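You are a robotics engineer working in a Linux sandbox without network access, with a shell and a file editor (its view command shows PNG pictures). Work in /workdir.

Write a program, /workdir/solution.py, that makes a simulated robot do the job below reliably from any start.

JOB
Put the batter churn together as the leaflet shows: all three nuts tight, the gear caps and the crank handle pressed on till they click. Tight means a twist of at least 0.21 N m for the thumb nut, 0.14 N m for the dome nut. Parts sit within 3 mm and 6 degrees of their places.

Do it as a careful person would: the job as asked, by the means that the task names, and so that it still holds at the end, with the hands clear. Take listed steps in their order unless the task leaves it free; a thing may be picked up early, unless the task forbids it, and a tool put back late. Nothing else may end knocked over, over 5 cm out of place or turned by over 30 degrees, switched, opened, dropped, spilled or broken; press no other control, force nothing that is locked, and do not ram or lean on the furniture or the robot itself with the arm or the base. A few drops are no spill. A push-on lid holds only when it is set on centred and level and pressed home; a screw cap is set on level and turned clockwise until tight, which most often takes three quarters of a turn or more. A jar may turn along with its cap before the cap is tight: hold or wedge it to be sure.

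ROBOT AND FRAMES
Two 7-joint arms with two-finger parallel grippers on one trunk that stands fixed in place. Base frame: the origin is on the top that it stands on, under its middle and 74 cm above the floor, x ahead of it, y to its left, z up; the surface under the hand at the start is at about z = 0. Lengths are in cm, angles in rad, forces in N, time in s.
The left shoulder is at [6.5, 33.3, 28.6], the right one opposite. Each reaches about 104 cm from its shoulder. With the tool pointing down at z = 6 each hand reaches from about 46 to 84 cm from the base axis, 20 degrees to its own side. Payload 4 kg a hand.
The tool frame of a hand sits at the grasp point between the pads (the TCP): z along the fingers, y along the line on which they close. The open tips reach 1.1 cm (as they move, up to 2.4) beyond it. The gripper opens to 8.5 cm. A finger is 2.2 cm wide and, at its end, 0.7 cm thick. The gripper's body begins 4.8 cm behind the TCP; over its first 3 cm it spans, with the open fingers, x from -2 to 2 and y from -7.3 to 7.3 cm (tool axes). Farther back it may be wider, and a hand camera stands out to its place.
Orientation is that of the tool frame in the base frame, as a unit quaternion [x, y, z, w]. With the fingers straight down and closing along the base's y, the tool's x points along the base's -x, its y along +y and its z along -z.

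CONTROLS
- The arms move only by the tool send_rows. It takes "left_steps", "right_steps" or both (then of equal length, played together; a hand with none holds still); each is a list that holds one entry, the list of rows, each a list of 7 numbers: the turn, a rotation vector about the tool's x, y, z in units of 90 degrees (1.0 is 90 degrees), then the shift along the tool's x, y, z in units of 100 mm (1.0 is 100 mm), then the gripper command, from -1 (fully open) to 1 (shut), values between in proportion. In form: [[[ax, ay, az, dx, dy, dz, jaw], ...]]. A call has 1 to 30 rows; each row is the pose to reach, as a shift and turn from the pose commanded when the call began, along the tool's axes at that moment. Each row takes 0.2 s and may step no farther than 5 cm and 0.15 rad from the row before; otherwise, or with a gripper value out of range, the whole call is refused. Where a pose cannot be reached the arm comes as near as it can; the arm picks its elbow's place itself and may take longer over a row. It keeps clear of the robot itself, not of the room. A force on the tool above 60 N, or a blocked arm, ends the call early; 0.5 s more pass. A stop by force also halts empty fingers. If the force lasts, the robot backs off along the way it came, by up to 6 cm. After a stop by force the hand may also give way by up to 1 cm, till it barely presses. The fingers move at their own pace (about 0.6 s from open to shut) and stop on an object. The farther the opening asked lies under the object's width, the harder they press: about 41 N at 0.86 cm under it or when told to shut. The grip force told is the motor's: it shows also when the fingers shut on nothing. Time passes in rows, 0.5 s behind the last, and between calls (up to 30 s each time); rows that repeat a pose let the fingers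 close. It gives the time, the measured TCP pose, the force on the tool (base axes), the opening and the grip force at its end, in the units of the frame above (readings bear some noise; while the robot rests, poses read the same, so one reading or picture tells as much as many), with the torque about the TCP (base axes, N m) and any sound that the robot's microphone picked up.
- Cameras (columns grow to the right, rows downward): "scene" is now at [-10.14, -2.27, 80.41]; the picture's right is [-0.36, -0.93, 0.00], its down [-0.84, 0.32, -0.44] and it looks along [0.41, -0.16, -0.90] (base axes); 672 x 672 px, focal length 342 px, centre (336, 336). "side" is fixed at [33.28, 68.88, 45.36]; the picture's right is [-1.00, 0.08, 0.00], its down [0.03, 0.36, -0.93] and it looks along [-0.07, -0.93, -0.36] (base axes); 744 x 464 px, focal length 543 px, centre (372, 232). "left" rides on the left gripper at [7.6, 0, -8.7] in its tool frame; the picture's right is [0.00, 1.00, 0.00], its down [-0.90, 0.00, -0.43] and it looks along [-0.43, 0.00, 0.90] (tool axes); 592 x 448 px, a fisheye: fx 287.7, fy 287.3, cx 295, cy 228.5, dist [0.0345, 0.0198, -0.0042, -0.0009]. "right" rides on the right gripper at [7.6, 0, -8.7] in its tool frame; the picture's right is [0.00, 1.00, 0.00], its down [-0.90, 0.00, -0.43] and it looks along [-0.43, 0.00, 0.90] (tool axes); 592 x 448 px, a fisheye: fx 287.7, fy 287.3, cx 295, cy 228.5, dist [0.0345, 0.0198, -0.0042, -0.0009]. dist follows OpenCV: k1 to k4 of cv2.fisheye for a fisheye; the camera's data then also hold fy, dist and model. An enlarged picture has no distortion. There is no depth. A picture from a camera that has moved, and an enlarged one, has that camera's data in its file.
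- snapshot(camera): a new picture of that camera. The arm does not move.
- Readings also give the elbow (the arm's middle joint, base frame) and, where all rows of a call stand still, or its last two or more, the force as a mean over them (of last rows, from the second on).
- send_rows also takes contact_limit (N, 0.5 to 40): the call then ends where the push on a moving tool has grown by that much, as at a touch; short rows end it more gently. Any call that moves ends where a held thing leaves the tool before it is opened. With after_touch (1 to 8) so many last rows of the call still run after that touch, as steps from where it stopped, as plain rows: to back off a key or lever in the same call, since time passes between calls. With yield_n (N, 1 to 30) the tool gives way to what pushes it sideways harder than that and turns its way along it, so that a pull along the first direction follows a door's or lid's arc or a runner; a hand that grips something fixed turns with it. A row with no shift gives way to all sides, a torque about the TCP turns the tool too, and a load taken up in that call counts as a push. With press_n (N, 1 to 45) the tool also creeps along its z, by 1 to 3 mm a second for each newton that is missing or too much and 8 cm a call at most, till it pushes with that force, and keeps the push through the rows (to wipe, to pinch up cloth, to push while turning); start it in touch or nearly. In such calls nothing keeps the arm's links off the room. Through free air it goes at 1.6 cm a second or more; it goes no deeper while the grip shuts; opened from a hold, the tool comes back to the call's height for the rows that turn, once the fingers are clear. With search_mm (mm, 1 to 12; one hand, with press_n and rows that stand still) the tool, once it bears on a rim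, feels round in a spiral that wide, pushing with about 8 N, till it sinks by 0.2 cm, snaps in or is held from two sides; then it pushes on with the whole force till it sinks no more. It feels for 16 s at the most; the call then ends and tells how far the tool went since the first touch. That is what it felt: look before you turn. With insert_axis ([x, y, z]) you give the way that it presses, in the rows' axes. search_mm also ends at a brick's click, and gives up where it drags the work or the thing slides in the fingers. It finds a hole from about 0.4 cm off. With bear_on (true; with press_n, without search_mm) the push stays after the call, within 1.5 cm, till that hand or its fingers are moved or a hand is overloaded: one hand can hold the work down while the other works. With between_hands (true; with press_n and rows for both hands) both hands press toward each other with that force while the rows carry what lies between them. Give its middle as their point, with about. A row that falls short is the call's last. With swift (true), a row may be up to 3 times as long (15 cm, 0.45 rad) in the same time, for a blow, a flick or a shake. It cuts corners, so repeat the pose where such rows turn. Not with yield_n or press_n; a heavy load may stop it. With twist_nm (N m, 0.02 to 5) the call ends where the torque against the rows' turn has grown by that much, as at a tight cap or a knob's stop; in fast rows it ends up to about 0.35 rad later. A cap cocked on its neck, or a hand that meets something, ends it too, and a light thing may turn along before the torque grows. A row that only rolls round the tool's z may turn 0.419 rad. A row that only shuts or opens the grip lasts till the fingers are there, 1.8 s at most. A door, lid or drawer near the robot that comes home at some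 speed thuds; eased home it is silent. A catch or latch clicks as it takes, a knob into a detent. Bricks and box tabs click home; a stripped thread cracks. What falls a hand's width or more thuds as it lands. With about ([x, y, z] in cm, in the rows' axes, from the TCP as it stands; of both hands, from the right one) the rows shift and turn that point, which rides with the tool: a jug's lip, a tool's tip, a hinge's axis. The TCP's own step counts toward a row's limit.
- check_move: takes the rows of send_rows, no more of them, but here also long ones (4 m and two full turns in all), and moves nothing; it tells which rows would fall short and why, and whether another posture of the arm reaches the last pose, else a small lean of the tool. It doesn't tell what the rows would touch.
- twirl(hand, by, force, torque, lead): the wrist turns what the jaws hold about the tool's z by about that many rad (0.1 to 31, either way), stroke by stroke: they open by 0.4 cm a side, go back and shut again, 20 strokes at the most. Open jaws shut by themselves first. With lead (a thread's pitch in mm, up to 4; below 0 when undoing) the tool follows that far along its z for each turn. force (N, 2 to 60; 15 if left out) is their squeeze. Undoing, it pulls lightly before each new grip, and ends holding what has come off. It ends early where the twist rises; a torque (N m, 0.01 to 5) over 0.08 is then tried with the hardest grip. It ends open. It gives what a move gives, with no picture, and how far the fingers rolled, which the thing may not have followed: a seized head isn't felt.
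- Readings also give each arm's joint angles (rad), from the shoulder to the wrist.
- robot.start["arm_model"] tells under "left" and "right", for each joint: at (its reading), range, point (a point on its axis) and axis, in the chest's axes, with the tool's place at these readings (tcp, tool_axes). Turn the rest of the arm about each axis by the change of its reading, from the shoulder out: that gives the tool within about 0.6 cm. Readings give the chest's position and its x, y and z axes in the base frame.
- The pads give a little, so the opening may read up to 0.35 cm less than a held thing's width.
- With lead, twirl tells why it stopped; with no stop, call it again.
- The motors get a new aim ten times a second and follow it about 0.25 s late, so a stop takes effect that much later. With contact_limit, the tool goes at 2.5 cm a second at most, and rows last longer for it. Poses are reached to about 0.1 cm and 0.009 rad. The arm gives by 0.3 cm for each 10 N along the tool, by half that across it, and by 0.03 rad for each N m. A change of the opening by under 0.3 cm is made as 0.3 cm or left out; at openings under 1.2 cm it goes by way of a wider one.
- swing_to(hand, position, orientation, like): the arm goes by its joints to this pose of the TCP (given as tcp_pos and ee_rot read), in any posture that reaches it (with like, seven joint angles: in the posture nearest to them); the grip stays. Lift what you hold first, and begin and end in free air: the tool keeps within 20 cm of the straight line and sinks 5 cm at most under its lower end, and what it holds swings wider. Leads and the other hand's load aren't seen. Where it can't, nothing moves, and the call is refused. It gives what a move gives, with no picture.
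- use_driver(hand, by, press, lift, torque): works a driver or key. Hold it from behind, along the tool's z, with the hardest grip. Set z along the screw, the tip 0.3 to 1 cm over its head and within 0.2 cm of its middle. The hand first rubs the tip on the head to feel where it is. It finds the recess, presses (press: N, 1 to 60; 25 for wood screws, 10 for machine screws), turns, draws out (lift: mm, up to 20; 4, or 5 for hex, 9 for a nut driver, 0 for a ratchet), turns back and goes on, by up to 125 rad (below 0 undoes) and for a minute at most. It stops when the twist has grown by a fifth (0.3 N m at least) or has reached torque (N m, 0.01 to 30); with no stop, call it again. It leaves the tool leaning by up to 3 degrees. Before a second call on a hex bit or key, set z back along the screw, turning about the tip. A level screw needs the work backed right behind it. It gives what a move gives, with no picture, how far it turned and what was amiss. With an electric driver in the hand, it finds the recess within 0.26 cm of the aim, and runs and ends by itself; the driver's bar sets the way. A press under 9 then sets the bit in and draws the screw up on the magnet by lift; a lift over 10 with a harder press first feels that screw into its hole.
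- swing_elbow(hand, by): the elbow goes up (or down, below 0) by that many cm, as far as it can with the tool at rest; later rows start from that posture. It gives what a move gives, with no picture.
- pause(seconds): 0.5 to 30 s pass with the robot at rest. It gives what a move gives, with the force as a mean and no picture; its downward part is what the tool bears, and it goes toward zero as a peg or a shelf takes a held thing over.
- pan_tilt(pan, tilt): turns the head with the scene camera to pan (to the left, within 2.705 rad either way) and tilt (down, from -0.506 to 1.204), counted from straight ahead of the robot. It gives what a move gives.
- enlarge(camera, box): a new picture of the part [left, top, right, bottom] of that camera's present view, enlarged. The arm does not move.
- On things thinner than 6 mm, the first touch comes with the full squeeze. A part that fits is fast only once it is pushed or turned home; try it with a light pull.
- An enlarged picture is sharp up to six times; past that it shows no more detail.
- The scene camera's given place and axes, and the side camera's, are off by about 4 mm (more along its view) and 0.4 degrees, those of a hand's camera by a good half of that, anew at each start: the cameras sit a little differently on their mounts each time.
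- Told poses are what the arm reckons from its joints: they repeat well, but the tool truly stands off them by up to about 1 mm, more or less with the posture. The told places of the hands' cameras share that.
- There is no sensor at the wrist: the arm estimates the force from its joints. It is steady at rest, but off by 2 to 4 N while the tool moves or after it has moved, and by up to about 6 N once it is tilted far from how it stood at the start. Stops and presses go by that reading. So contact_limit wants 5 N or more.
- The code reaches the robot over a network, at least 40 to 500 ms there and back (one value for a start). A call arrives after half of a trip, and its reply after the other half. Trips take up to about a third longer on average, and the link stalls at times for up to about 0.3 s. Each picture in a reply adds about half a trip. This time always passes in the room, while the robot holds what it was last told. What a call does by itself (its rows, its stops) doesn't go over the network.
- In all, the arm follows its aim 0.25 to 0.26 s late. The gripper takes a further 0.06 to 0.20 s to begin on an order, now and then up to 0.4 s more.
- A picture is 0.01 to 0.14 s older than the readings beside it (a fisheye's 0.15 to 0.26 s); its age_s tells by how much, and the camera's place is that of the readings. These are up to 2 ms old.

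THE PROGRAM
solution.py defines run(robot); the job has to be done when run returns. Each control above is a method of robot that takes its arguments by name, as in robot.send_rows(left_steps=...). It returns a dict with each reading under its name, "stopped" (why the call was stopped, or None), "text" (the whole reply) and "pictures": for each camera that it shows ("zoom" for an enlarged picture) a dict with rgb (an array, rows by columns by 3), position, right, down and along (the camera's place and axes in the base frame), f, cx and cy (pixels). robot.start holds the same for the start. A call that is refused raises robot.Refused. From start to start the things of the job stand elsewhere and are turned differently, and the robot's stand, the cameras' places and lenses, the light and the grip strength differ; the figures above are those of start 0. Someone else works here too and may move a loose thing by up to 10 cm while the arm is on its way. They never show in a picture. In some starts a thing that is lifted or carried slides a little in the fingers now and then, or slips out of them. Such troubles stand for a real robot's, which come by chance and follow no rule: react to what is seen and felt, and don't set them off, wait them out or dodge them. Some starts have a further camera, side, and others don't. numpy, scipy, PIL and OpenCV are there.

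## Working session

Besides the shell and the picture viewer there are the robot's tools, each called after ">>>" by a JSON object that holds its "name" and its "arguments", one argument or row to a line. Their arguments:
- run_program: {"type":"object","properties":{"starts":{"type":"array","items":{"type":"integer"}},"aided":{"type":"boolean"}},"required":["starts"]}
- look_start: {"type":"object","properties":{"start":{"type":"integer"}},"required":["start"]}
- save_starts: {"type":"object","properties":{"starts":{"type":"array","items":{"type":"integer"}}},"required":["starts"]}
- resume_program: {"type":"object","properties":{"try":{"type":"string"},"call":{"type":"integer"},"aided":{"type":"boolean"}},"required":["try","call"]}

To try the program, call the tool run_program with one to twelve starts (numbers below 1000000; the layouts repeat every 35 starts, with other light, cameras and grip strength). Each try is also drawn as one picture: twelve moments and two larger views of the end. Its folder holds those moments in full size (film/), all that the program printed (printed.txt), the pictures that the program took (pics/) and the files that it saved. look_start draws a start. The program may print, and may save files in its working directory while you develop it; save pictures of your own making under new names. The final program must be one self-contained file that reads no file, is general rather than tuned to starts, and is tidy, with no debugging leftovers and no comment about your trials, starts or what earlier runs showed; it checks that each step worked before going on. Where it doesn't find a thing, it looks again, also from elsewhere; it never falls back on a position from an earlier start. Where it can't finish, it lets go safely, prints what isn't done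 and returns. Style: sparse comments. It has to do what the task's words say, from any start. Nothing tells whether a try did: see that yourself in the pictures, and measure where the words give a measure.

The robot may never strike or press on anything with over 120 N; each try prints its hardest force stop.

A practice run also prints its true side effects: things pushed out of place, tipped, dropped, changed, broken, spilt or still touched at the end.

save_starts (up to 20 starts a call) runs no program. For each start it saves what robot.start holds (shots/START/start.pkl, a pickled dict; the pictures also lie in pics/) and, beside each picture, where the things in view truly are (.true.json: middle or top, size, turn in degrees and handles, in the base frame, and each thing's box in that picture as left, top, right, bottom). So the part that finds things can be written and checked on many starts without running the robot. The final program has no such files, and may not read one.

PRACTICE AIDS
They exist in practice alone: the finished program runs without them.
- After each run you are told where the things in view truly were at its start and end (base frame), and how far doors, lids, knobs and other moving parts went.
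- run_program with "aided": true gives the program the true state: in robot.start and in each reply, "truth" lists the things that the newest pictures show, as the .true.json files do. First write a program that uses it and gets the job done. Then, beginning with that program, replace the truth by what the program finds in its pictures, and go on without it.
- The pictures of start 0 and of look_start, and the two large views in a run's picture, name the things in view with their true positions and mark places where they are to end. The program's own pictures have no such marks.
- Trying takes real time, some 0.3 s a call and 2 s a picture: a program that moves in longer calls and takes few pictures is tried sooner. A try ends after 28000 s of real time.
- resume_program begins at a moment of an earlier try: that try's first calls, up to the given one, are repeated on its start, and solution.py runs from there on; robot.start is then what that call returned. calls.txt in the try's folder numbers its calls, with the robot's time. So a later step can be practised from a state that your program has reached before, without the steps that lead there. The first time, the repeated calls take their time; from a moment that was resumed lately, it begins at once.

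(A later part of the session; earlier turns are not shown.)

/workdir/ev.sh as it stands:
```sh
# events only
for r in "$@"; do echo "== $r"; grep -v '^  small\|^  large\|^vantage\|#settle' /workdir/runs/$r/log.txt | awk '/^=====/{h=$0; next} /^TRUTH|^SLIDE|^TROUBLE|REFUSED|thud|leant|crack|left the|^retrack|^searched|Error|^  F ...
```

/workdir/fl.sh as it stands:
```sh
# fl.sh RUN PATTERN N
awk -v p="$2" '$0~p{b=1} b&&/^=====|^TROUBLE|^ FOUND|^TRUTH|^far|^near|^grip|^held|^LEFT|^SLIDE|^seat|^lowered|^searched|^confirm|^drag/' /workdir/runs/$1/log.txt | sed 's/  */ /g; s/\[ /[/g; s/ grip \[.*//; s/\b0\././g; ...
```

```bash
cd /workdir; cat src/e_world.py
```

```text
# ---------------------------------------------------------------- things

FLAT = (0.5, 0.5, 0.1, 0.004, 0.004, 0.2)
LOOSE = (0.5, 0.5, 0.5, 0.2, 0.2, 0.2)
UPRIGHT_LEANS = (0, 0.15, 0.3, 0.45, 0.6, -0.2, -0.4)
STEEP_LEANS = (0.75, 0.9, 1.1, 1.5, -0.6, -0.8, -1.1, -1.5)
LOW_LEANS = (0, 0.35, -0.35, 0.6, -0.6, 0.8, -0.8, 0.95)

Grasp = collections.namedtuple("Grasp", "pose width")


def pinch(width, lowest, lean=0.0):
    """The tool's pose on an upright part, closing along y, with the pads ending at a height."""
    side = 1 if lean >= 0 else -1
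    corner = shift(-side * (1.1 - 1.15 * abs(lean)), 0, lowest) @ DOWN @ turn(Y, lean)
    return corner @ shift(side * 1.1, 0, -tip_reach(width))


def turns(count, period=2 * PI):
    return [turn(UP, k * period / count) for k in range(count)]


def rolls(axis, *angles):
    return [turn(axis, angle) for angle in angles]


class Kind:
    """What a thing looks like and how it is held.

    patch: its colour, the middle of that colour and the patch's half sizes. folds: its symmetry about z, 0 if round.
    spots: (x, y, z, radius) of what is worth a close look. hold: the width between the pads and their lowest z.
    rests: how it is found. falls: how else it may lie, and drum how it looks then. lays: how it may be set down.
    waists: (x, z, width, closing axis) of where it can be gripped lying down.
    """

    def __init__(self, name, shape, patch, folds=0, count=1, spots=None, hold=None, leans=UPRIGHT_LEANS,
                 sides=(np.eye(4),), twins=(), rests=(np.eye(4),), outline=None, spread=FLAT, keyed=True,
                 falls=(), drum=None, lays=(np.eye(4),), waists=()):
        self.name, self.shape, self.folds, self.count, self.twins = name, shape, folds, count, twins
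        self.colour, self.mark, self.size = patch[0], np.array(patch[1], float), patch[2:]
        self.rests, self.outline, self.spread, self.drum = rests, outline or shape, spread, drum
        self.falls, self.lays, self.waists = [self.grounded(fall) for fall in falls], lays, waists
        low, high = shape.cloud.min(0), shape.cloud.max(0)
        self.top, self.middle = high[2], (low + high) / 2
        self.radius = np.linalg.norm(shape.cloud - self.middle, axis=1).max()
        self.spots = np.array(spots or [(*self.middle, self.radius + 0.8)], float)
        self.hold, self.sides = hold, sides
        if hold:
            self.usual, self.steep = self.grasps(leans), self.grasps(STEEP_LEANS)
        self.keys = folds if keyed else 0
        self.symmetries = turns(self.keys or 24)

    def grounded(self, pose):
        return shift(z=-apply(pose, self.shape.cloud)[:, 2].min()) @ pose

    def model(self, pose):
        return self.drum if self.drum and tilt_of(pose) > 0.8 else self.shape

    def levelled(self, pose):
        """The pose with a round part spun so that its y lies level."""
        return pose if self.keys or abs(pose[2, 2]) > 0.95 else along(pose[:3, 3], pose[:3, 2], UP)

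    def grasps(self, leans):
        return [Grasp(side @ pinch(*self.hold, lean), self.hold[0]) for lean in leans for side in self.sides]

    def low_grasps(self, pose):
        """Grasps on the thing lying down, as deep as what it lies on allows."""
        pose, grasps = self.levelled(pose), []
        floor = apply(pose, self.shape.cloud)[:, 2].min()
        for x, z, width, axis in self.waists if tilt_of(pose) > 0.3 else ():
            point = apply(pose, (x, 0, z))
            across = np.cross(UP, pose[:3, 2]) + 0.05 * pose[:3, 1] if axis is None else pose[:3, :3] @ axis
            for way, lean in itertools.product(turns(2), LOW_LEANS if abs(across[2]) < 0.3 else ()):
                tool = upright((*point[:2], 0), np.arctan2(-across[0], across[1])) @ way
                grasps.append(Grasp(inverse(pose) @ tool @ pinch(width, max(floor + 0.17, point[2] - 0.9), lean), width))
        return grasps


def tipped(tilt, height):
    return shift(z=height) @ turn(Y, tilt)


ANY_TILT = rolls(Y, 0.5, 1.05, PI / 2, 2.1, 2.6, PI)
FOOT = Kind("foot", foot_shape(), ("red", (0, 0, 1.2), 13, 7.5), 2, spots=[(x, 0, 11.3, 2.2) for x in (POST_X, -POST_X)])
TRAY = Kind("tray", tray_shape(), ("grey", (0, 0, 0.4), 14.5, 8.3), 2)
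RACK = Kind("rack", rack_shape(), ("wood", (0, 0, 4), 12, 2.7), 1)
LEAFLET = Kind("leaflet", leaflet_shape(), ("grey", (0, 0, 0), 15, 21), 1)
BOWL = Kind("bowl", bowl_shape(), ("grey", (0, 0, 5), 8, 7.9), hold=(0.3, 4.4), falls=rolls(Y, 0.15, 0.35),
            sides=[shift(0, 7.82, 6.3) @ turn(X, -0.12) @ shift(z=-6.3)])
BRIDGE = Kind("bridge", bridge_shape(), ("red", (0, 0, 0), 12.5, 2.7), 2, hold=(0.8, 1.1), sides=turns(12, PI),
              spots=[(9.2, 0, 0, 4.2), (-9.2, 0, 0, 4.2), (0, 0, 2.5, 5.5)], spread=LOOSE,
              rests=[shift(z=z) @ turn(X, roll) for z, roll in ((1.2, 0), (3, 0), (3, 0.3), (3, -0.3), (3, 0.55), (3, -0.55))],
              falls=rolls(X, 1.5, -1.5, 2.04, -2.04) + rolls(Y, 0.25, -0.25, 2.68, -2.68),
              lays=rolls(X, 0, 0.5, 0.9) + rolls(Y, 0.6), waists=[(0, 3.3, 0.8, None), (0, -0.6, 5.4, Y)])
THUMB_NUT = Kind("thumb nut", thumb_nut_shape(), ("brass", (0, 0, 0.9), 1.3, 1.3), count=2, hold=(2.76, 0.2),
                 twins=turns(4, PI / 12), falls=ANY_TILT[:3], drum=drum_shape(1.36, 1.2, BRASS), lays=rolls(Y, 0, 0.4),
                 waists=[(0, 0.6, 2.76, None)])
WIPER = Kind("wiper", wiper_shape(), ("green", (0, 0, 1.2), 1.1, 1.1), 2, 2, hold=(1.6, 0.25), rests=[shift(z=8.0)],
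             outline=wiper_shape().above(-3.6), drum=wiper_shape(), spread=(0.5, 0.5, 0.2, 0.03, 0.03, 0.2),
             falls=rolls(X, 1.2, 1.48, 1.8) + rolls(Y, 1.54),
             lays=[turn(X, 1.48) @ roll for roll in rolls(UP, 0, 0.6, -0.6)],
             waists=[(0, 1.65, 1.78, X), (0, 1.65, 1.6, Y), (0, -2.5, 1.4, X), (0, -2.5, 0.38, Y)])
BEATER = Kind("beater", beater_shape() + peg_shape() + cage_shape(), ("white", (0, 0, -0.1), 1.4, 1.4), 4, 2, hold=(0.7, 1.15),
              leans=(0, -0.25, 0.25, -0.5, -0.65, -0.8, -0.95), twins=turns(9, PI / 2), outline=beater_shape(),
              spread=LOOSE, keyed=False, rests=[tipped(1.52, 1.9), tipped(1.2, 4.4), tipped(0.89, 6.6), tipped(0.1, 9.4)],
              falls=rolls(Y, 1.9), lays=rolls(Y, 1.52, 1.1), waists=[(0, 0.1, 3.8, None), (0, -6.2, 2.7, None)])
SMALL_GEAR = Kind("small gear", small_gear_shape(), ("white", (0, 0, 1.4), 1.2, 1.2), 4, 2, hold=(2.35, 0.3),
                  sides=turns(8, PI / 2), twins=turns(4, PI / 2), falls=ANY_TILT[:3], drum=drum_shape(1.25, 1.8),
                  lays=rolls(Y, 0, 0.35), waists=[(0, 1.0, 2.4, None)])
CAP = Kind("gear cap", cap_shape(), ("black", (0, 0, 0.7), 0.9, 0.9), count=2, hold=(1.6, 0.2), falls=ANY_TILT,
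           lays=rolls(Y, 0, 0.35, PI / 2), waists=[(0, 0.55, 1.6, None)])
LARGE_GEAR = Kind("large gear", large_gear_shape(), ("white", (0, 0, 2), 2.1, 2.1), 4, hold=(1.48, 3.5),
                  twins=turns(LARGE_TEETH), falls=rolls(Y, 0.4, PI / 2, 2.0), lays=rolls(Y, 0, 0.5),
                  drum=drum_shape(2.23, 1.4).cone(1.4, 3.4, 1.25, top=ANY, base=False).slab(ring(0.9, 8), 3.4, 4.5),
                  waists=[(0, 2.6, 2.5, None)])
CRANK = Kind("crank arm", crank_shape(), ("red", (3, 0, 0.8), 3.8, 1.3), 1, hold=(3.0, 0.15), sides=turns(2),
             falls=[turn(Y, 0.11) @ fall for fall in rolls(X, PI / 2, -PI / 2)] + rolls(Y, 0.25, -0.25, 2.96),
             lays=rolls(X, 0, 0.8, -0.8) + rolls(Y, 0.8, -0.8, 1.1, -1.1),
             waists=[(2.5, 0.55, 1.1, UP), (0, 0.55, 3.0, Y), (4, 0.55, 2.35, Y)])
DOME_NUT = Kind("dome nut", dome_nut_shape(), ("white", (0, 0, 1.2), 1.2, 1.2), hold=(2.5, 0.2), falls=ANY_TILT,
                lays=rolls(Y, 0, 0.35, PI / 2), waists=[(0, 0.65, 2.5, None)])
HANDLE = Kind("crank handle", handle_shape(), ("black", (0, 0, 2), 1.3, 1.3), hold=(2.45, 1.2), falls=rolls(Y, 1.0, 1.45, 2.0, PI),
              lays=rolls(Y, 0, 1.45), waists=[(0, 2.5, 2.45, None)])
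LARGE = (FOOT, TRAY, BRIDGE, BOWL)
SMALL = (WIPER, CRANK, THUMB_NUT, LARGE_GEAR, SMALL_GEAR, HANDLE, CAP, DOME_NUT, BEATER)
DECKS = {TRAY: TRAY_TOP, FOOT: FOOT_TOP, RACK: 4.0, BRIDGE: 0.0, BOWL: 0.1}


class Thing:
    def __init__(self, kind, pose, score=1.0):
        self.kind, self.pose, self.score, self.fitted = kind, pose, score, False

    @property
    def body(self):
        return self.kind.shape.moved(self.pose)

    @property
    def middle(self):
        return apply(self.pose, self.kind.middle)


class Seat:
    """A part's place on another thing, or on the table.

    entry: how far above that place the part first meets it. spots: where to look, from that place.
    ways: the turns in which it may go there. play: how far above that place it may seem to be and yet be let go.
    sag: how it settles once it is let go.
    """

    def __init__(self, host, offset, entry=0.0, spots=(), marks=None, ways=(np.eye(4),), play=None, clicks=False,
                 sag=np.eye(4)):
        self.host, self.offset, self.entry, self.ways, self.clicks = host, offset, entry, ways, clicks
        self.spots, self.sag, self.part = np.array(spots, float), sag, None
        self.play = play or np.clip(entry / 4, 0.3, 0.7)
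        self.marks = marks or host and host.kind.shape.moved(inverse(offset))

    @property
    def pose(self):
        return self.host.pose @ self.offset if self.host else self.offset

    @property
    def axis(self):
        return self.pose[:3, 2] if self.host else UP


def recognise(kind, views, poses, reach, step, cover, spread=None):
    """The best fit of a kind of thing near any of the poses."""
    spread = spread or kind.spread
    if kind.model(poses[0]) is kind.drum:
        return locate(kind.drum, views, poses, lattice(reach, step), step, spread, cover, 4)
    fit = locate(kind.outline, views, poses, lattice(reach, step), step, spread, cover)
    if kind.twins and fit.score > 0.15:
        twins = scan(kind.shape, views, [fit.pose @ twin for twin in kind.twins], np.zeros((1, 3)), 0.05, cover)
        fit = max((Fit(kind.shape, views, pose, spread, 0.2, cover) for pose in twins), key=lambda fit: fit.score)
    return fit


def any_way(kind, views, guesses, reach, step, cover, fallen):
    """The best fit of a thing as it rests or, if things have fallen, in whatever way it lies clearly better."""
    fit = recognise(kind, views, guesses(kind.rests), reach, step, cover)
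    others = [recognise(kind, views, guesses([fall]), reach, step, cover, LOOSE) for fall in kind.falls if fallen]
    return max([fit] + others, key=lambda other: other.merit + 0.06 * (other is fit))


def headings(kind, pose):
    """The turns about the vertical in which a thing that lies like this looks different."""
    if tilt_of(pose) > 0.05 and pose[2, 2] > -0.999:
        reach = np.linalg.norm(apply(pose, kind.outline.cloud - kind.mark)[:, :2] - pose[:2, 3], axis=1).max()
        return np.linspace(0, 2 * PI, int(np.clip(8 * reach, 24, 60)), endpoint=False)
    return np.arange(0, 2 * PI / kind.folds, 0.2) if kind.folds else [0.0]


def spun(kind, views, pose, spread, cover):
    """The best fit of a thing that is about in place but may have turned."""
    fit = Fit(kind.shape, views, pose, spread, 0.3, cover)
    if kind.folds and kind in SMALL:
        poses = [fit.pose @ turn(UP, yaw) for yaw in np.arange(-PI / kind.folds, PI / kind.folds, 0.065)]
        fit = max(fit, locate(kind.shape, views, poses, lattice(0.08, 0.04), 0.04, spread, cover, 5), key=lambda fit: fit.score)
    return fit


class Scene:
    """Where the things and the walls are. A thing with no score is only thought to be where it last was."""
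    SURE, LIKELY = 0.55, 0.4

    def __init__(self):
        self.things, self.letdowns, self.upset = [], [], set()
        self.clutter = MAST.cloud[:1]
        self.right_wall = None

    def all(self, kind):
        return [thing for thing in self.things if thing.kind is kind]

    def one(self, kind):
        return next(iter(self.all(kind)), None)

    def loose(self, kind):
        return [thing for thing in self.all(kind) if thing.score and not thing.fitted]

    def lacks(self, kind, score=0.0):
        return sum(thing.score > score for thing in self.all(kind)) < kind.count

    @property
    def walls(self):
        """The x of the far wall, against which the leaflet stands, and the y of the right one."""
        leaflet = self.one(LEAFLET)
        return (leaflet.pose[0, 3] + LEAFLET_DEPTH if leaflet else 66.0), self.right_wall or -42.0

    def on_table(self, points):
        far, right = self.walls
        x, y = points[..., 0], points[..., 1]
        return (x < far + 3) & (y > (self.right_wall or -88) + 0.5) & (y < (right + 119 if self.right_wall else 88))

    def floor(self, point):
        """The height of what lies under a point."""
        heights = [0.0]
        for thing in self.things:
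            if thing.kind in DECKS and tilt_of(thing.pose) < 0.1:
                deck = DECKS[thing.kind] + thing.pose[2, 3] * (thing.fitted or thing.kind is BRIDGE)
                if (abs(apply(inverse(thing.pose), point)[:2]) < thing.kind.size).all() and point[2] > deck - 0.6:
                    heights.append(deck)
        return max(heights)

    def points(self, without):
        return np.concatenate([MAST.cloud[:1]] + [apply(thing.pose, thing.kind.shape.cloud)
                                                for thing in self.things if thing not in without])

    def cover(self, without=(), near=None):
        things = [thing for thing in self.things if thing.score and thing not in without]
        if near is not None:
            things = [thing for thing in things if apart(thing.middle, near) < thing.kind.radius + 14]
        cover = Shape()
        cover.solids = [planes for thing in things for planes in thing.body.solids]
        return cover

    def note(self, kind, fit):
        """Takes in a find, unless better ones already account for its place or its kind."""
        score = fit.merit if kind in SMALL + LARGE else fit.score
        found = Thing(kind, fit.pose, score)
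        found.score *= 0.8 ** sum(thing.kind is kind and apart(thing.middle, found.middle) < 1 for thing in self.letdowns)
        near = 2.0 if kind not in (CAP, HANDLE) else 1.4
        rivals = [thing for thing in self.things if not thing.fitted and (thing.kind in SMALL) == (kind in SMALL)
                  and np.linalg.norm(thing.middle - found.middle) < near]
        if len([thing for thing in self.all(kind) if thing not in rivals]) >= kind.count:
            rivals.append(min(self.all(kind), key=lambda thing: (thing.score + thing.fitted, apart(thing.middle, found.middle))))
        if score > self.LIKELY and all(thing.score < found.score and not thing.fitted for thing in rivals):
            self.things = [thing for thing in self.things if thing not in rivals] + [found]

    def unexplained(self, chart, bare=(RACK,)):
        """The cells of a map that lie on the table and show no thing known for sure, but for some kinds."""
        points = chart.POINTS[::2, ::2]
        known = self.cover([thing for thing in self.things if thing.score < self.SURE and thing.kind in SMALL or thing.kind in bare])
        free = ~known.hides(points.reshape(-1, 3) * (1, 1, 0.6), chart.view.eye, -0.3).reshape(points.shape[:2])
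        free &= self.on_table(points)
        return cv2.resize(free.astype(np.uint8), chart.valid.shape[::-1], interpolation=cv2.INTER_NEAREST) > 0

    def guesses(self, kind, patch, eye, rests):
        """Poses in which a kind of thing would show as this patch."""
        def sighted(z):
            return eye + (patch[:3, 3] - eye) * (z - eye[2]) / (patch[2, 3] - eye[2])

        floors = {self.floor(sighted(z + 0.5)) for z in ((0, 1.2, 4, BRIDGE_TOP) if kind in self.upset else (0,))}
        poses = []
        for rest, floor in itertools.product(rests, floors if kind in SMALL and rests is not WIPER.rests else [0.0]):
            yaws = headings(kind, rest)
            if kind.size[0] > 1.5 * kind.size[1]:
                yaws = [yaw_of(patch) + k * PI + swing for k in range(2 // kind.folds) for swing in (-0.06, 0, 0.06)]
            for yaw in yaws:
                pose = upright((0, 0, floor), yaw) @ rest
                mark = apply(pose, kind.mark)
                poses.append(frame(sighted(mark[2]) - mark) @ pose)
        return poses

    def identify(self, kind, patch, eye, views, cover):
        reach, step = (1.0, 0.25) if kind in SMALL else (2.5, 0.5)
        return any_way(kind, views, lambda rests: self.guesses(kind, patch, eye, rests), reach, step, cover, kind in self.upset)

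    def refine(self, thing, views, pose, cover):
        """A thing's pose in views from two sides: flat on what it stands on, unless it clearly lies otherwise."""
        kind, middle = thing.kind, apply(pose, thing.kind.middle)
        fits = [(0.0, Fit(kind.model(pose), views, pose, LOOSE, 0.3, cover))]
        if kind.spread is FLAT and tilt_of(pose) < 0.3:
            prior = upright((*pose[:2, 3], thing.pose[2, 3] if thing.fitted else self.floor(middle)), yaw_of(pose))
            fits.append((0.08, Fit(kind.shape, views, pose, FLAT, 0.3, cover, prior)))
        if kind in self.upset and kind in SMALL and not thing.fitted:
            def guesses(rests):
                ways = [turn(UP, yaw) @ rest for rest in rests for yaw in headings(kind, rest)]
                return [frame(middle - apply(way, kind.middle)) @ way for way in ways]

            fits.append((-0.05, any_way(kind, views, guesses, 0.4, 0.2, cover, True)))
        if max(fit.score for _, fit in fits) < self.SURE:
            leans = [pose @ turn(heading(k * PI / 3), 0.15) for k in range(6)]
            fits.append((-0.05, recognise(kind, views, [pose] + leans, 0.6, 0.2, cover, LOOSE)))
        return max(fits, key=lambda fit: fit[0] + fit[1].score)[1]

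    def find_large(self, chart, views):
        self.right_wall = self.right_wall or chart.right_edge()
        if self.lacks(LEAFLET, self.SURE):
            poses = [upright((51, y, 0), yaw) for y in range(-40, 41, 10) for yaw in (-0.08, -0.04, 0, 0.04, 0.08)]
            fit = locate(LEAFLET.shape, views, poses, lattice(7, 0.7), 0.7, FLAT, keep=5)
            if fit.count > 55:
                self.note(LEAFLET, fit)
        for kind in LARGE:
            for thing in self.loose(kind) if len(views) > 1 else ():
                fit = recognise(kind, views, [thing.pose], 0.8, 0.4, self.cover([thing]), LOOSE if kind in self.upset else None)
                thing.pose, thing.score = fit.pose if fit.score > self.LIKELY else thing.pose, fit.merit
            if self.lacks(kind, self.SURE):
                cover, bare = self.cover(self.all(kind)), (RACK, kind)
                for patch in chart.patches(kind.colour, *kind.size, self.unexplained(chart, bare))[:3]:
                    fit = self.identify(kind, patch, chart.view.eye, views, cover)
                    dbg('  large', kind.name, patch[:2, 3], round(fit.score, 2), fit.count)
                    if fit.count > 45:
                        self.note(kind, fit)
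        if self.loose(BRIDGE) and len(self.clutter) == 1:
            around = lattice(16, 2)
            self.clutter = around[np.linalg.norm(around, axis=1) < 16.5] + self.one(BRIDGE).middle * (1, 1, 0)

    def find_rack(self, view):
        """Finds the rack from a wiper that stands in it, and with it the other wiper."""
        poses = [upright(wiper.pose[:3, 3] * (1, 1, 0), yaw_of(wiper.pose) + flip + swing) @ shift(-slot)
                 for wiper in self.loose(WIPER) for flip in (0, PI) for swing in (-0.1, 0, 0.1) for slot in (4.85, 10.35)]
        poses += [rack.pose for rack in self.all(RACK)]
        if poses:
            self.note(RACK, recognise(RACK, [view], poses, 1.0, 0.5, self.cover(self.all(RACK))))

    def find_small(self, chart, hand):
        view, close_ups = chart.view, []
        chart.tray = (abs(apply(inverse(self.one(TRAY).pose), chart.POINTS)[..., :2]) < np.add(TRAY.size, 0.2)).all(-1)
        for kind in SMALL:
            patches = []
            for bare in ((RACK,), (RACK, FOOT, BRIDGE))[:self.lacks(kind, self.SURE) * (1 + (kind in self.upset))]:
                found = chart.patches(kind.colour, *kind.size, self.unexplained(chart, bare))
                patches += [patch for patch in found if np.linalg.norm(patch[:3, 3] - view.eye) < 68
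                            and all(apart(patch[:3, 3], other[:3, 3]) > 0.5 for other in patches)][:kind.count + 7]
            for patch in patches:
                ball = patch[:3, 3] + kind.radius * np.r_[np.eye(3), -np.eye(3)] * (1, 1, 0)
                close_up = next((other for other in close_ups if other.shows(ball).all()), None)
                if close_up is None:
                    close_up = hand.look(patch[:3, 3], kind.radius * (1.5 if kind is WIPER in self.upset else 1) + 3)
                    close_ups.append(close_up)
                cover = self.cover([thing for thing in self.things if thing.kind in SMALL], patch[:3, 3])
                fit = self.identify(kind, patch, view.eye, [close_up], cover)
                dbg('  small', kind.name, patch[:2, 3], round(fit.score, 2), fit.count, round(tilt_of(fit.pose), 2), round(fit.weakest, 2))
                self.note(kind, fit)
                if not self.lacks(kind, self.SURE):
                    break
            if kind is WIPER and self.lacks(RACK):
                self.find_rack(view)
```

```bash
cd /workdir; cat src/g_robot.py src/z_debug.py
```

```text
# ---------------------------------------------------------------- getting about and looking round

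TABLE = np.array(list(itertools.product(np.arange(6.0, 72, 4), np.arange(-86, 88, 4), [0])))


class Worker:
    def __init__(self, robot):
        readings = dict(robot.start)
        self.left, self.right = self.hands = [Hand(robot, side, readings) for side in ("left", "right")]
        self.left.other, self.right.other = self.right, self.left
        self.scene = Scene()
        self.failures, self.dice = 0, np.random.default_rng(0)

    def chance(self):
        """A random cost, so that a step that has failed is next tried in another way."""
        return 0.4 * min(self.failures, 3) * self.dice.random()

    def travel(self, hand, target):
        goal = hand.linkage.solve(target)
        if goal is None:
            raise Trouble("a pose is out of reach")
        for stop in Space(self.scene, hand).route(hand.joints, goal, hand.opening, hand.load_points, self.dice):
            start, done = hand.joints, 0.0
            stride = 1 / (int(abs(stop - start)[:6].max() / 1.1) + 1)
            while done < 0.999:
                joints = start + (stop - start) * (done + stride)
                if hand.swing(target if stop is goal and done + stride > 0.999 else hand.linkage.forward(joints)[0], joints):
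                    done += stride
                elif stride < 0.05:
                    raise Trouble("the arm finds no way")
                else:
                    stride /= 2

    def parking(self, hand):
        """The pose, as far out as the wall lets it, in which an arm waits."""
        outward = 1 if hand is self.left else -1
        space = Space(self.scene, hand)
        for angle in np.arange(1.2, -0.4, -0.15) * outward:
            pose = upright(hand.linkage.shoulder * (1, 1, 0) + 25 * heading(angle) + 35 * UP, angle) @ DOWN
            corners = apply(pose, [(x, y, -8) for x in (-6, 10) for y in (-7.3, 7.3)])
            if space.to_room(corners).min() > 3:
                break
        return pose

    def space_alone(self, hand, without=()):
        """What an arm has to keep clear of once the other is parked."""
        return Space(self.scene, hand, without, hand.other.linkage.solve(self.parking(hand.other)))

    def park(self, hand):
        pose = self.parking(hand)
        if np.linalg.norm(hand.pose[:3, 3] - pose[:3, 3]) > 2:
            self.travel(hand, pose)

    def draw_back(self):
        """Brings the right elbow away from the wall and both hands out from under the shelf, without rising."""
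        if self.right.read("elbow")[1] < self.right.linkage.shoulder[1] - 2:
            self.right.call("swing_elbow", hand="right", by=15)
        for hand in self.hands:
            if hand.pose[0, 3] > 33:
                hand.move(shift(32 - hand.pose[0, 3]) @ hand.pose)

    def vantages(self):
        """Poses over the table, and how clearly each of its spots shows from there."""
        fingers, eye = finger_shape(8.5), MOUNT[:3, 3]
        for hand, radius, angle, roll, z in itertools.product(self.hands, (28, 35, 43), np.arange(-1.8, 1.9, 0.3),
                                                              (0, 1.2, -1.2, 2.3, -2.3), (34, 28)):
            base = hand.linkage.shoulder * (1, 1, 0)
            pose = upright(base + radius * heading(angle) + z * UP, angle + roll) @ DOWN @ turn(Y, 0.2)
            if hand.linkage.solve(pose) is not None:
                local = apply(inverse(pose), TABLE)
                seen = hand.lens.shows(local, 25) & ~fingers.hides(local, eye, -0.3)
                yield hand, pose, seen * ramp(np.linalg.norm(local - eye, axis=1), 80, 38)

    def lookouts(self, place=None):
        """Poses that each show the most of what has been seen least, above all round a place or else the tray."""
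        options, seen = list(self.vantages()), np.zeros(len(TABLE))
        for _ in range(9):
            tray, worth = self.scene.one(TRAY), self.scene.on_table(TABLE) * 0.3 ** seen
            if place is not None or tray:
                distance = np.linalg.norm((TABLE - (tray.middle if place is None else place))[:, :2], axis=1)
                worth *= 1 + (8 if place is None else 40) * np.exp(-0.5 * (distance / 11) ** 2)
            options.sort(key=lambda option: -worth @ option[2] / (150 + apart(option[0].pose[:3, 3], option[1][:3, 3])))
            spaces = {hand: self.space_alone(hand) for hand in self.hands}
            hand, pose, clarity = next((option for option in options if spaces[option[0]].reach(option[1], 8.5)[1] > 1.5), [None] * 3)
            if not hand:
                return
            self.park(hand.other)
            self.travel(hand, pose)
            if hand.opening < 8 and not hand.load:
                hand.open(8.5)
            yield hand
            seen += clarity
            options = [option for option in options if apart(apply(option[1], MOUNT[:3, 3]), apply(pose, MOUNT[:3, 3])) > 8]

    def explore(self, kind, place=None):
        """Looks over the table from one place after another till all things are known, or at least one of this kind."""
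        views, scene = [], self.scene
        if kind.falls:
            scene.upset.add(kind)
        for hand in self.lookouts(place):
            views.append(hand.glance())
            chart = Map(views[-1])
            scene.find_large(chart, views)
            if scene.one(TRAY):
                scene.find_small(chart, hand)
            lacking = [other for other in LARGE + SMALL if scene.lacks(other, Scene.SURE if len(views) < 4 else 0.3)]
            dbg('vantage', len(views), hand.side, hand.pose[:3, 3], 'lacking', [k.name for k in lacking])
            if scene.right_wall and not lacking and len(views) > (kind in LARGE):
                break
        if _seen: report(scene, [u for v in _seen.values() for u in v], kind)
        if not scene.loose(kind):
            raise Trouble(f"no {kind.name} is to be seen")

    def search(self, lost, around=14):
        """Finds a lost thing anew, and the loose things round it."""
        self.scene.things = [thing for thing in self.scene.things if thing is not lost]
        for thing in self.scene.things:
            if not thing.fitted and thing.kind is not LEAFLET and apart(thing.middle, lost.middle) < around + thing.kind.radius:
                thing.score = 0.0
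        self.explore(lost.kind, lost.middle)

    def calibrate(self, hand):
        """Finds how the camera sits on the hand, by turning the hand over the foot."""
        self.park(hand.other)
        foot, base = self.scene.one(FOOT), hand.linkage.shoulder * (1, 1, 0)
        out = foot.pose[:3, 3] - base
        place = base + unit(out) * np.clip(np.linalg.norm(out), 26, 58) + 25 * UP
        bearing, aside = np.arctan2(out[1], out[0]), np.cross(UP, unit(out))
        stations = []
        for roll, step in ((-2.2, 0), (-0.75, 0), (0.75, 0), (2.2, 0), (1.6, 7)):
            poses = [upright(place + side * step * aside, bearing + roll) @ DOWN for side in (1, -1)]
            self.travel(hand, max(poses, key=lambda pose: Space(self.scene, hand).reach(pose, hand.opening)[1]))
            views = [hand.glance()]
            coarse = recognise(FOOT, views, [foot.pose], 1.2, 0.3, self.scene.cover([foot]))
            if coarse.score < 0.3:
                raise Lost(foot, "is not where it was")
            views += hand.inspect(coarse.pose, FOOT.spots)
            fit = locate(FOOT.shape, views, [coarse.pose], lattice(0.4, 0.1, np.eye(3)), 0.1, (0.5, 0.5, 0.5, 0.01, 0.01, 0.02))
            stations += [(view, fit.pose) for view in views]
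        values, start = np.zeros(12), upright(foot.pose[:3, 3] * (1, 1, 0), yaw_of(foot.pose))
        spread = np.array([0.3] * 3 + [0.006] * 3 + [1, 1, 0.005, 0.002, 0.002, 0.05])
        for softness in (3, 1.5, 1):
            found = [matches(FOOT.shape, view, pose, 3 + softness) for view, pose in stations]

            def misses(values):
                camera, placed = MOUNT @ twist(values[:6]), start @ twist(values[6:])
                return np.concatenate([((view.pixels(apply(inverse(view.tool @ camera) @ placed, points)) - uv) * normal).sum(1)
                                       for (view, _), (points, uv, normal, _) in zip(stations, found)])

            weight = np.concatenate([match[3] for match in found])
            values = solve(misses, values, spread, weight, softness, 6)
            for view, _ in stations:
                view.pose = view.tool @ MOUNT @ twist(values[:6])
            stations = [(view, start @ twist(values[6:])) for view, _ in stations]
        quality = Fit(FOOT.shape, [view for view, _ in stations], stations[0][1], FLAT, 0.1).score
        dbg('calib', hand.side, values[:3], values[3:6] * 1000, 'foot', stations[0][1][:3, 3], 'med', np.median(abs(misses(values))).round(2), 'q', round(quality, 2))
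        if quality < 0.5:
            raise Trouble("the views of the foot do not agree")
        hand.mount = MOUNT @ twist(values[:6])
        foot.pose = upright(stations[0][1][:3, 3], yaw_of(stations[0][1]))

# ======== development harness (not part of the final file)
import pickle, time, traceback, sys
_L = open('log.txt', 'w'); _T0 = time.time()
np.set_printoptions(precision=2, suppress=True, linewidth=200, legacy='1.25')
def dbg(*a): print(*a, file=_L, flush=True)
class _Spy:
    def __init__(s, robot): s.r = robot; s.start = robot.start; s.Refused = robot.Refused; s.n = 0; s.pics = 0
    def __getattr__(s, name):
        def f(**k):
            side = k.get('hand') or k.get('camera') or ('left' if 'left_steps' in k else 'right' if 'right_steps' in k else '')
            opt = {a: b for a, b in k.items() if b != 18 and a not in ('left_steps', 'right_steps', 'hand', 'camera', 'orientation', 'like', 'position', 'box')}
            try: r = getattr(s.r, name)(**k)
            except s.r.Refused as e:
                dbg('   REFUSED', name, side, k.get('position'), e); raise
            s.n += 1
            extra = [l for l in r['text'].split('\n') if not l.startswith(('time_s', 'left_', 'right_', 'chest', 'head', 'left joints', 'right joints', 'truth'))]
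            if name in ('enlarge', 'snapshot'): s.pics += 1; _moves(r); return r
            if name == 'pause' and not extra: return r
            _moves(r)
            h = side or 'left'; st = k.get(h + '_steps')
            dbg(f"   #{s.n} t{r.get('time_s', 0):.0f} {h[0]} {name[:5]}", f"{len(st[0])}r j{st[0][-1][6]:.2f}" if st else '', opt or '', r.get(h + '_tcp_pos'), 'F', r.get(h + '_force'), 'w', r.get(h + '_grip_width'), r.get(h + '_gripper_force'),
                ('J',r.get(h+'_joint angles'),'T',r.get(h+'_ft_torque')) if name=='twirl' or 'twist_nm' in k else '', ('STOP ' + str(r['stopped']).replace('the force on the tool changed by as much as was asked; the commanded pose now lies on the row\'s line, as far along as the tool got','touch').replace('stopped in ','')) if r['stopped'] else '', ' | '.join(e for e in extra if e != r['stopped'] and not e.startswith('stopped')))
            return r
        return f
_seen={}; _W=[]; _held={}; _TF=open('truth.txt','w')
from scipy.optimize import linear_sum_assignment as _lsa
def _moves(r):
    try: _moves_(r)
    except Exception as e: dbg('HARNESS',repr(e))
def _moves_(r):
    T=r.get('truth') or []
    n=_W[0].left.robot.n if _W else 0
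    for name in {t['name'] for t in T}:
        now=[t for t in T if t['name']==name]; old=_seen.setdefault(name,[])
        pairs=list(zip(*_lsa(np.array([[np.linalg.norm(np.subtract(t['centre'],u['centre'])) for u in old] for t in now])))) if old else []
        for i,t in enumerate(now):
            if i not in [a for a,b in pairs]: old.append(dict(t))
        for i,j in pairs:
            t,u=now[i],old[j]; c=np.array(t['centre']); d=np.linalg.norm(c-u['centre'])
            if d>3 and len(old)<2 and name in ('wire beater','bowl wiper','small gear','gear cap','thumb nut'): old.append(dict(t)); continue
            h=next((h for w in _W for h in w.hands if h.load and _TN.get(h.load.kind.name,h.load.kind.name)==name and (np.linalg.norm(h.read('tcp_pos')-u['centre'])<h.load.kind.radius+4.5 or u.get('held')) and u is min(old,key=lambda o:np.linalg.norm(apply(h.pose@h.grip,h.load.kind.middle)-o['centre'])-50*o.get('held',0))),None)
            if h:
                P=frame(r[h.side+'_tcp_pos'],Rotation.from_quat(r[h.side+'_ee_rot']).as_matrix()) if h.side+'_tcp_pos' in r else h.pose; rel=apply(inverse(P),c)
                if u.get('held') and d>0.05 and np.linalg.norm(rel-u['rel'])>0.3: dbg('SLIDE',n,name,u['rel'],'->',rel,'at',c,t['yaw'],t['tilt']); u['rel']=rel
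                if not u.get('held'): u['rel']=rel
                u['held']=True
            elif u.get('held'): u['held']=False; dbg('LEFT',n,name,t['centre'],t['yaw'],t['tilt'])
            if d>0.16 or abs(t['tilt']-u['tilt'])>1 or abs(wrap(t['yaw']-u['yaw'],360))>1 or h:
                if not h and (d>0.16 or abs(t['tilt']-u['tilt'])>1 or abs(wrap(t['yaw']-u['yaw'],360))>1): dbg('TRUTH',n,name,u['centre'],u['yaw'],u['tilt'],'->',t['centre'],t['yaw'],t['tilt'])
                print(n,name,t['centre'],t['yaw'],t['tilt'],file=_TF,flush=True)
                u.update(t)
_WI=Worker.__init__
def _wi(s,robot): _WI(s,robot); _W[:]=[s]
Worker.__init__=_wi
_TN={'foot':'churn foot','bowl':'steel mixing bowl','bridge':'churn bridge','wiper':'bowl wiper','beater':'wire beater'}
def report(scene, T, kind=None):
    if kind is FOOT: return
    for t in scene.loose(kind) if kind else scene.things:
        c=[u for u in T if u['name']==_TN.get(t.kind.name,t.kind.name)]; e=''
        if c:
            u=min(c,key=lambda u:np.linalg.norm(u['centre']-t.middle)); e=f"err {t.middle-u['centre']} tilt {np.degrees(tilt_of(t.pose)):.0f}/{u['tilt']} yaw {np.degrees(yaw_of(t.pose)):.0f}/{u['yaw']}"
        dbg((' FOUND' if kind else ' R') if not c or np.linalg.norm(t.middle-u['centre'])<1.2 or t.kind is LEAFLET else 'TRUTH-MISS',t.kind.name,t.middle.round(1),round(t.score,2),e)
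    if not kind: dbg('walls',scene.walls)
_pick=[]
_V=View.__init__
def _vi(s,picture,tool,mount,opening,arms=None):
    _V(s,picture,tool,mount,opening,arms); s.raw=(picture,tool,mount,opening); s.n=len(_pick); _pick.append(1)
    if _KEEP:
        import os; os.makedirs('v',exist_ok=True)
        p=dict(picture); p['rgb']=cv2.imencode('.jpg',picture['rgb'],[1,95])[1]; pickle.dump((p,tool,mount,opening,arms and arms.solids),open(f'v/{s.n}.pkl','wb'))
View.__init__=_vi
_KEEP=True
_run = run
def run(robot):
    spy = _Spy(robot)
    global _START
    _START = robot.start
    try: _run(spy)
    except Exception:
        dbg(''.join(l for l in traceback.format_exc().splitlines(True)[-9:] if '^^' not in l)); print(traceback.format_exc().splitlines()[-1])
    for w in _W: checkpoint(w,'end')
    dbg('real', round(time.time() - _T0), 'cpu', round(time.process_time()), 'calls', spy.n, 'pics', spy.pics)
_KINDS={k.name:k for k in LARGE+SMALL+(RACK,LEAFLET)}
def checkpoint(w,name):
    if name=='calib' and _seen: report(w.scene,[u for v in _seen.values() for u in v])
    r=w.left.robot; dbg('CHECKPOINT',name,'call',r.n,'real',round(time.time()-_T0))
    pickle.dump(([(t.kind.name,t.pose,t.score,t.fitted) for t in w.scene.things],w.scene.right_wall,[(h.mount,h.jaw) for h in w.hands],{k:v for k,v in w.left.readings.items() if k not in('pictures',)},_START,w.scene.clutter),open(f'ck_{name}.pkl','wb'))
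def restore(robot,cls,path):
    things,wall,hands,readings,start,*rest=pickle.load(open('/workdir/runs/'+path,'rb'))
    global _START
    _START=start; robot.start={**start,**readings,**{k:v for k,v in robot.start.items() if k!='pictures'}}
    w=cls(robot); w.scene.right_wall=wall
    if rest: w.scene.clutter=rest[0]
    for n,p,s,f in things: t=Thing(_KINDS[n],p,s); t.fitted=f; w.scene.things.append(t)
    for h,(m,j) in zip(w.hands,hands): h.mount,h.jaw=m,j
    return w
```

```bash
cd /workdir; W=135 sh ev.sh 027_start53 | tail -50;  sh fl.sh 027_start53 "===== crank arm" 50
```

```text
SLIDE 617 wire beater [4.26 0.07 4.73] -> [4.16 -0.06 4.99] at [33.4 -23.8 16.1] 133.0 1
TRUTH 621 bowl wiper [33.4, -26.9, 8.9] 90.0 0 -> [33.5, -26.9, 8.9] 88.0 0
===== stage beater right 0.4 3.98 w 3.8 lean 0.0 lay 1.52 [46.48 -19.3 1.27] [42.99 8.01 2.9]
TRUTH 640 wire beater [45.0, 6.0, 1.7] 42.0 88 -> [45.1, 5.9, 1.6] 39.0 85
===== gear cap right 3.21 lean 0.2 [28.96 -47.09 1.03]
SLIDE 822 gear cap [0.14 0. 2.08] -> [0.04 0.04 1.79] at [33.5 -17.2 14.6] 30.0 0
===== large gear right 0.34 lean 0.0 [33.53 -52.38 2.75]
TRUTH CHAOS crank across
===== crank arm right 0.66 lean 0.0 [33.07 -61.59 1.53]
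TRUTH 891 crank arm [33.0, -61.5, 1.7] -79.0 0 -> [29.9, -57.3, 1.7] -73.0 0
TROUBLE the crank arm is not where it was
===== crank arm right 0.85 lean 0.0 [29.93 -57.28 1.59]
TRUTH CHAOS drop crank arm 2.9
TRUTH 921 crank arm [30.0, -57.3, 9.1] -73.0 0 -> [29.8, -56.9, 1.7] -73.0 0
 #921 t2863 r send_ 1r j-0.06 [29.2, -54.8, 10.25] F [-0.8, 0.8, -0.2] w 4.52 0.1 heard: thud
TROUBLE the crank arm has slipped out of the fingers
===== crank arm right 1.22 lean 0.0 [29.85 -56.88 1.63]
TROUBLE the crank arm lies otherwise
===== stage crank arm left 8.76 1.55 w 3.0 lean 0.95 lay 1.1 [29.77 -56.88 0.24] [45. 5.25 6.97]
TRUTH 963 crank arm [29.8, -56.9, 1.7] -73.0 0 -> [30.0, -57.3, 1.6] -74.0 0
TRUTH 963 crank handle [27.5, -64.9, 2.2] -79.0 0 -> [27.7, -65.3, 2.2] -79.0 0
TRUTH 964 crank arm [30.0, -57.3, 1.6] -74.0 0 -> [29.7, -57.7, 1.7] -81.0 1
TRUTH 964 crank handle [27.7, -65.3, 2.2] -79.0 0 -> [26.1, -65.7, 2.2] -82.0 0
TRUTH 972 crank arm [45.3, 4.0, 3.6] -81.0 119 -> [45.2, 4.0, 3.6] -77.0 120
TRUTH 973 crank arm [45.2, 4.0, 3.6] -77.0 120 -> [47.5, 8.6, 1.3] -87.0 0
===== stage crank arm left 5.39 2.04 w 3.0 lean 0.6 lay 1.1 [47.29 8.66 0.32] [42. 8.25 6.97]
TROUBLE the crank arm has something in the way of the fingers
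===== crank arm right 1.28 lean 0.0 [47.45 8.54 1.42]
searched -0.26 [-1.83 -0.21]
TRUTH 1048 crank arm [30.8, -20.6, 16.8] -179.0 0 -> [30.7, -20.6, 16.5] -179.0 11
TROUBLE the crank arm does not sit in its place
===== crank arm right 1.67 lean 0.2 [30.49 -20.61 16.21]
TRUTH 1062 large gear [33.4, -20.6, 14.4] 0.0 0 -> [33.5, -20.5, 14.3] 1.0 0
searched 0.7 [-1.67 2.35]
searched -0.28 [-2.89 -1.6]
TRUTH 1093 crank arm [30.8, -20.7, 16.7] -179.0 0 -> [30.7, -20.6, 16.5] -179.0 11
TRUTH 1093 large gear [33.5, -20.5, 14.3] 1.0 0 -> [33.4, -20.6, 14.4] 1.0 1
TROUBLE the crank arm does not sit in its place
===== crank arm left 1.85 lean 0.15 [30.44 -20.6 16.2]
TROUBLE the crank arm lies otherwise
===== stage crank arm right 4.39 2.12 w 2.35 lean 0.6 lay 1.1 [30.89 -20.58 15.08] [46.41 7.59 6.97]
TROUBLE the crank arm is not where it was
TROUBLE no crank arm is to be seen
TRUTH-MISS crank arm [26. -12.2 1.2] 0.51 err [-4.73 8.42 -15.27] tilt 91/11 yaw -92/-179.0
===== drag crank arm left [26.36 -12.59 2.66] [-4.5 0. 0.] 0 0
TROUBLE the crank arm is not where it was
TRUTH-MISS crank arm [28.2 -29.4 1.4] 0.44 err [-2.47 -8.81 -15.06] tilt 90/11 yaw 94/-179.0
TROUBLE the crank arm seems to lie where no hand can take it
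TROUBLE no crank arm is to be seen
real 8351 cpu 1206 calls 1320 pics 455
===== crank arm right .66 lean .0 [33.07 -61.59 1.53]
far crank arm 283 .71 133 [-.12 .05 -.08 -. . -. ]
TRUTH 891 crank arm [33.0,-61.5,1.7] -79.0 0 -> [29.9,-57.3,1.7] -73.0 0
near 284 .35 269 .0 [32.56 -58.93 .29] tilt .0
TROUBLE the crank arm is not where it was
 FOUND crank arm [29.9 -57.3 1.6] .79 err [.03 .02 -.11] tilt 0/0 yaw -73/-73.0
===== crank arm right .85 lean .0 [29.93 -57.28 1.59]
far crank arm 291 .68 136 [-.01 .02 -.07 -. . . ]
near 292 .67 272 .66 [29.21 -54.78 .37] tilt .002
grip 3.0
TRUTH CHAOS drop crank arm 2.9
LEFT 921 crank arm [29.8,-56.9,1.7] -73.0 0
TRUTH 921 crank arm [30.0,-57.3,9.1] -73.0 0 -> [29.8,-56.9,1.7] -73.0 0
TROUBLE the crank arm has slipped out of the fingers
LEFT 923 crank arm [29.8,-56.9,1.7] -73.0 0
 FOUND crank arm [29.9 -56.9 1.6] .84 err [.05 .02 -.07] tilt 3/0 yaw -73/-73.0
===== crank arm right 1.22 lean .0 [29.85 -56.88 1.63]
far crank arm 300 .7 136 [-.05 . -.08 .03 .01 . ]
near 301 .74 156 .65 [29.13 -54.37 1.47] tilt 3.05
TROUBLE the crank arm lies otherwise
===== stage crank arm left 8.76 1.55 w 3.0 lean .95 lay 1.1 [29.77 -56.88 .24] [45. 5.25 6.97]
far crank arm 302 .91 104 [-. .12 .24 -.07 .05 . ]
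near 303 .78 151 .7 [29. -54.41 1.3 ] tilt 3.01
TRUTH 963 crank arm [29.8,-56.9,1.7] -73.0 0 -> [30.0,-57.3,1.6] -74.0 0
TRUTH 963 crank handle [27.5,-64.9,2.2] -79.0 0 -> [27.7,-65.3,2.2] -79.0 0
TRUTH 964 crank arm [30.0,-57.3,1.6] -74.0 0 -> [29.7,-57.7,1.7] -81.0 1
TRUTH 964 crank handle [27.7,-65.3,2.2] -79.0 0 -> [26.1,-65.7,2.2] -82.0 0
grip 3.12
LEFT 972 crank arm [45.2,4.0,3.6] -77.0 120
TRUTH 972 crank arm [45.3,4.0,3.6] -81.0 119 -> [45.2,4.0,3.6] -77.0 120
TRUTH 973 crank arm [45.2,4.0,3.6] -77.0 120 -> [47.5,8.6,1.3] -87.0 0
 FOUND crank arm [47.3 8.7 .3] .82 err [-.21 .06 -.98] tilt 166/0 yaw -87/-87.0
===== stage crank arm left 5.39 2.04 w 3.0 lean .6 lay 1.1 [47.29 8.66 .32] [42. 8.25 6.97]
far crank arm 309 .77 74 [.07 -.13 .85 .11 .15 .02]
near 310 .68 175 .81 [47.36 11.16 1. ] tilt 3.099
TROUBLE the crank arm has something in the way of the fingers
 FOUND crank arm [47.5 8.5 1.4] .79 err [-.05 -.06 .12] tilt 0/0 yaw -87/-87.0
===== crank arm right 1.28 lean .0 [47.45 8.54 1.42]
far crank arm 316 .7 130 [-.07 . -.18 -. . -. ]
near 317 .6 258 .58 [47.33 11.2 .06] tilt .001
grip 3.0
held 318 39/22 56/39 74/65 2 [-1.49 -.33 3.38 .02 -.08 .09]
held 319 73/63 68/59 71/60 0 [. -.11 . . -. .03]
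seat 322 .7 413 [-.35 -.83 -.04 -.02 -. -. ]
lowered .88 [.17 .09]
searched -.26 [-1.83 -.21]
LEFT 1048 crank arm [30.7,-20.6,16.5] -179.0 11
TRUTH 1048 crank arm [30.8,-20.6,16.8] -179.0 0 -> [30.7,-20.6,16.5] -179.0 11
confirm 324 .51 .74 124 [1.7 -.09 -.32 -.08 .61 . ] [33.25 -20.56 15.53]
TROUBLE the crank arm does not sit in its place
```

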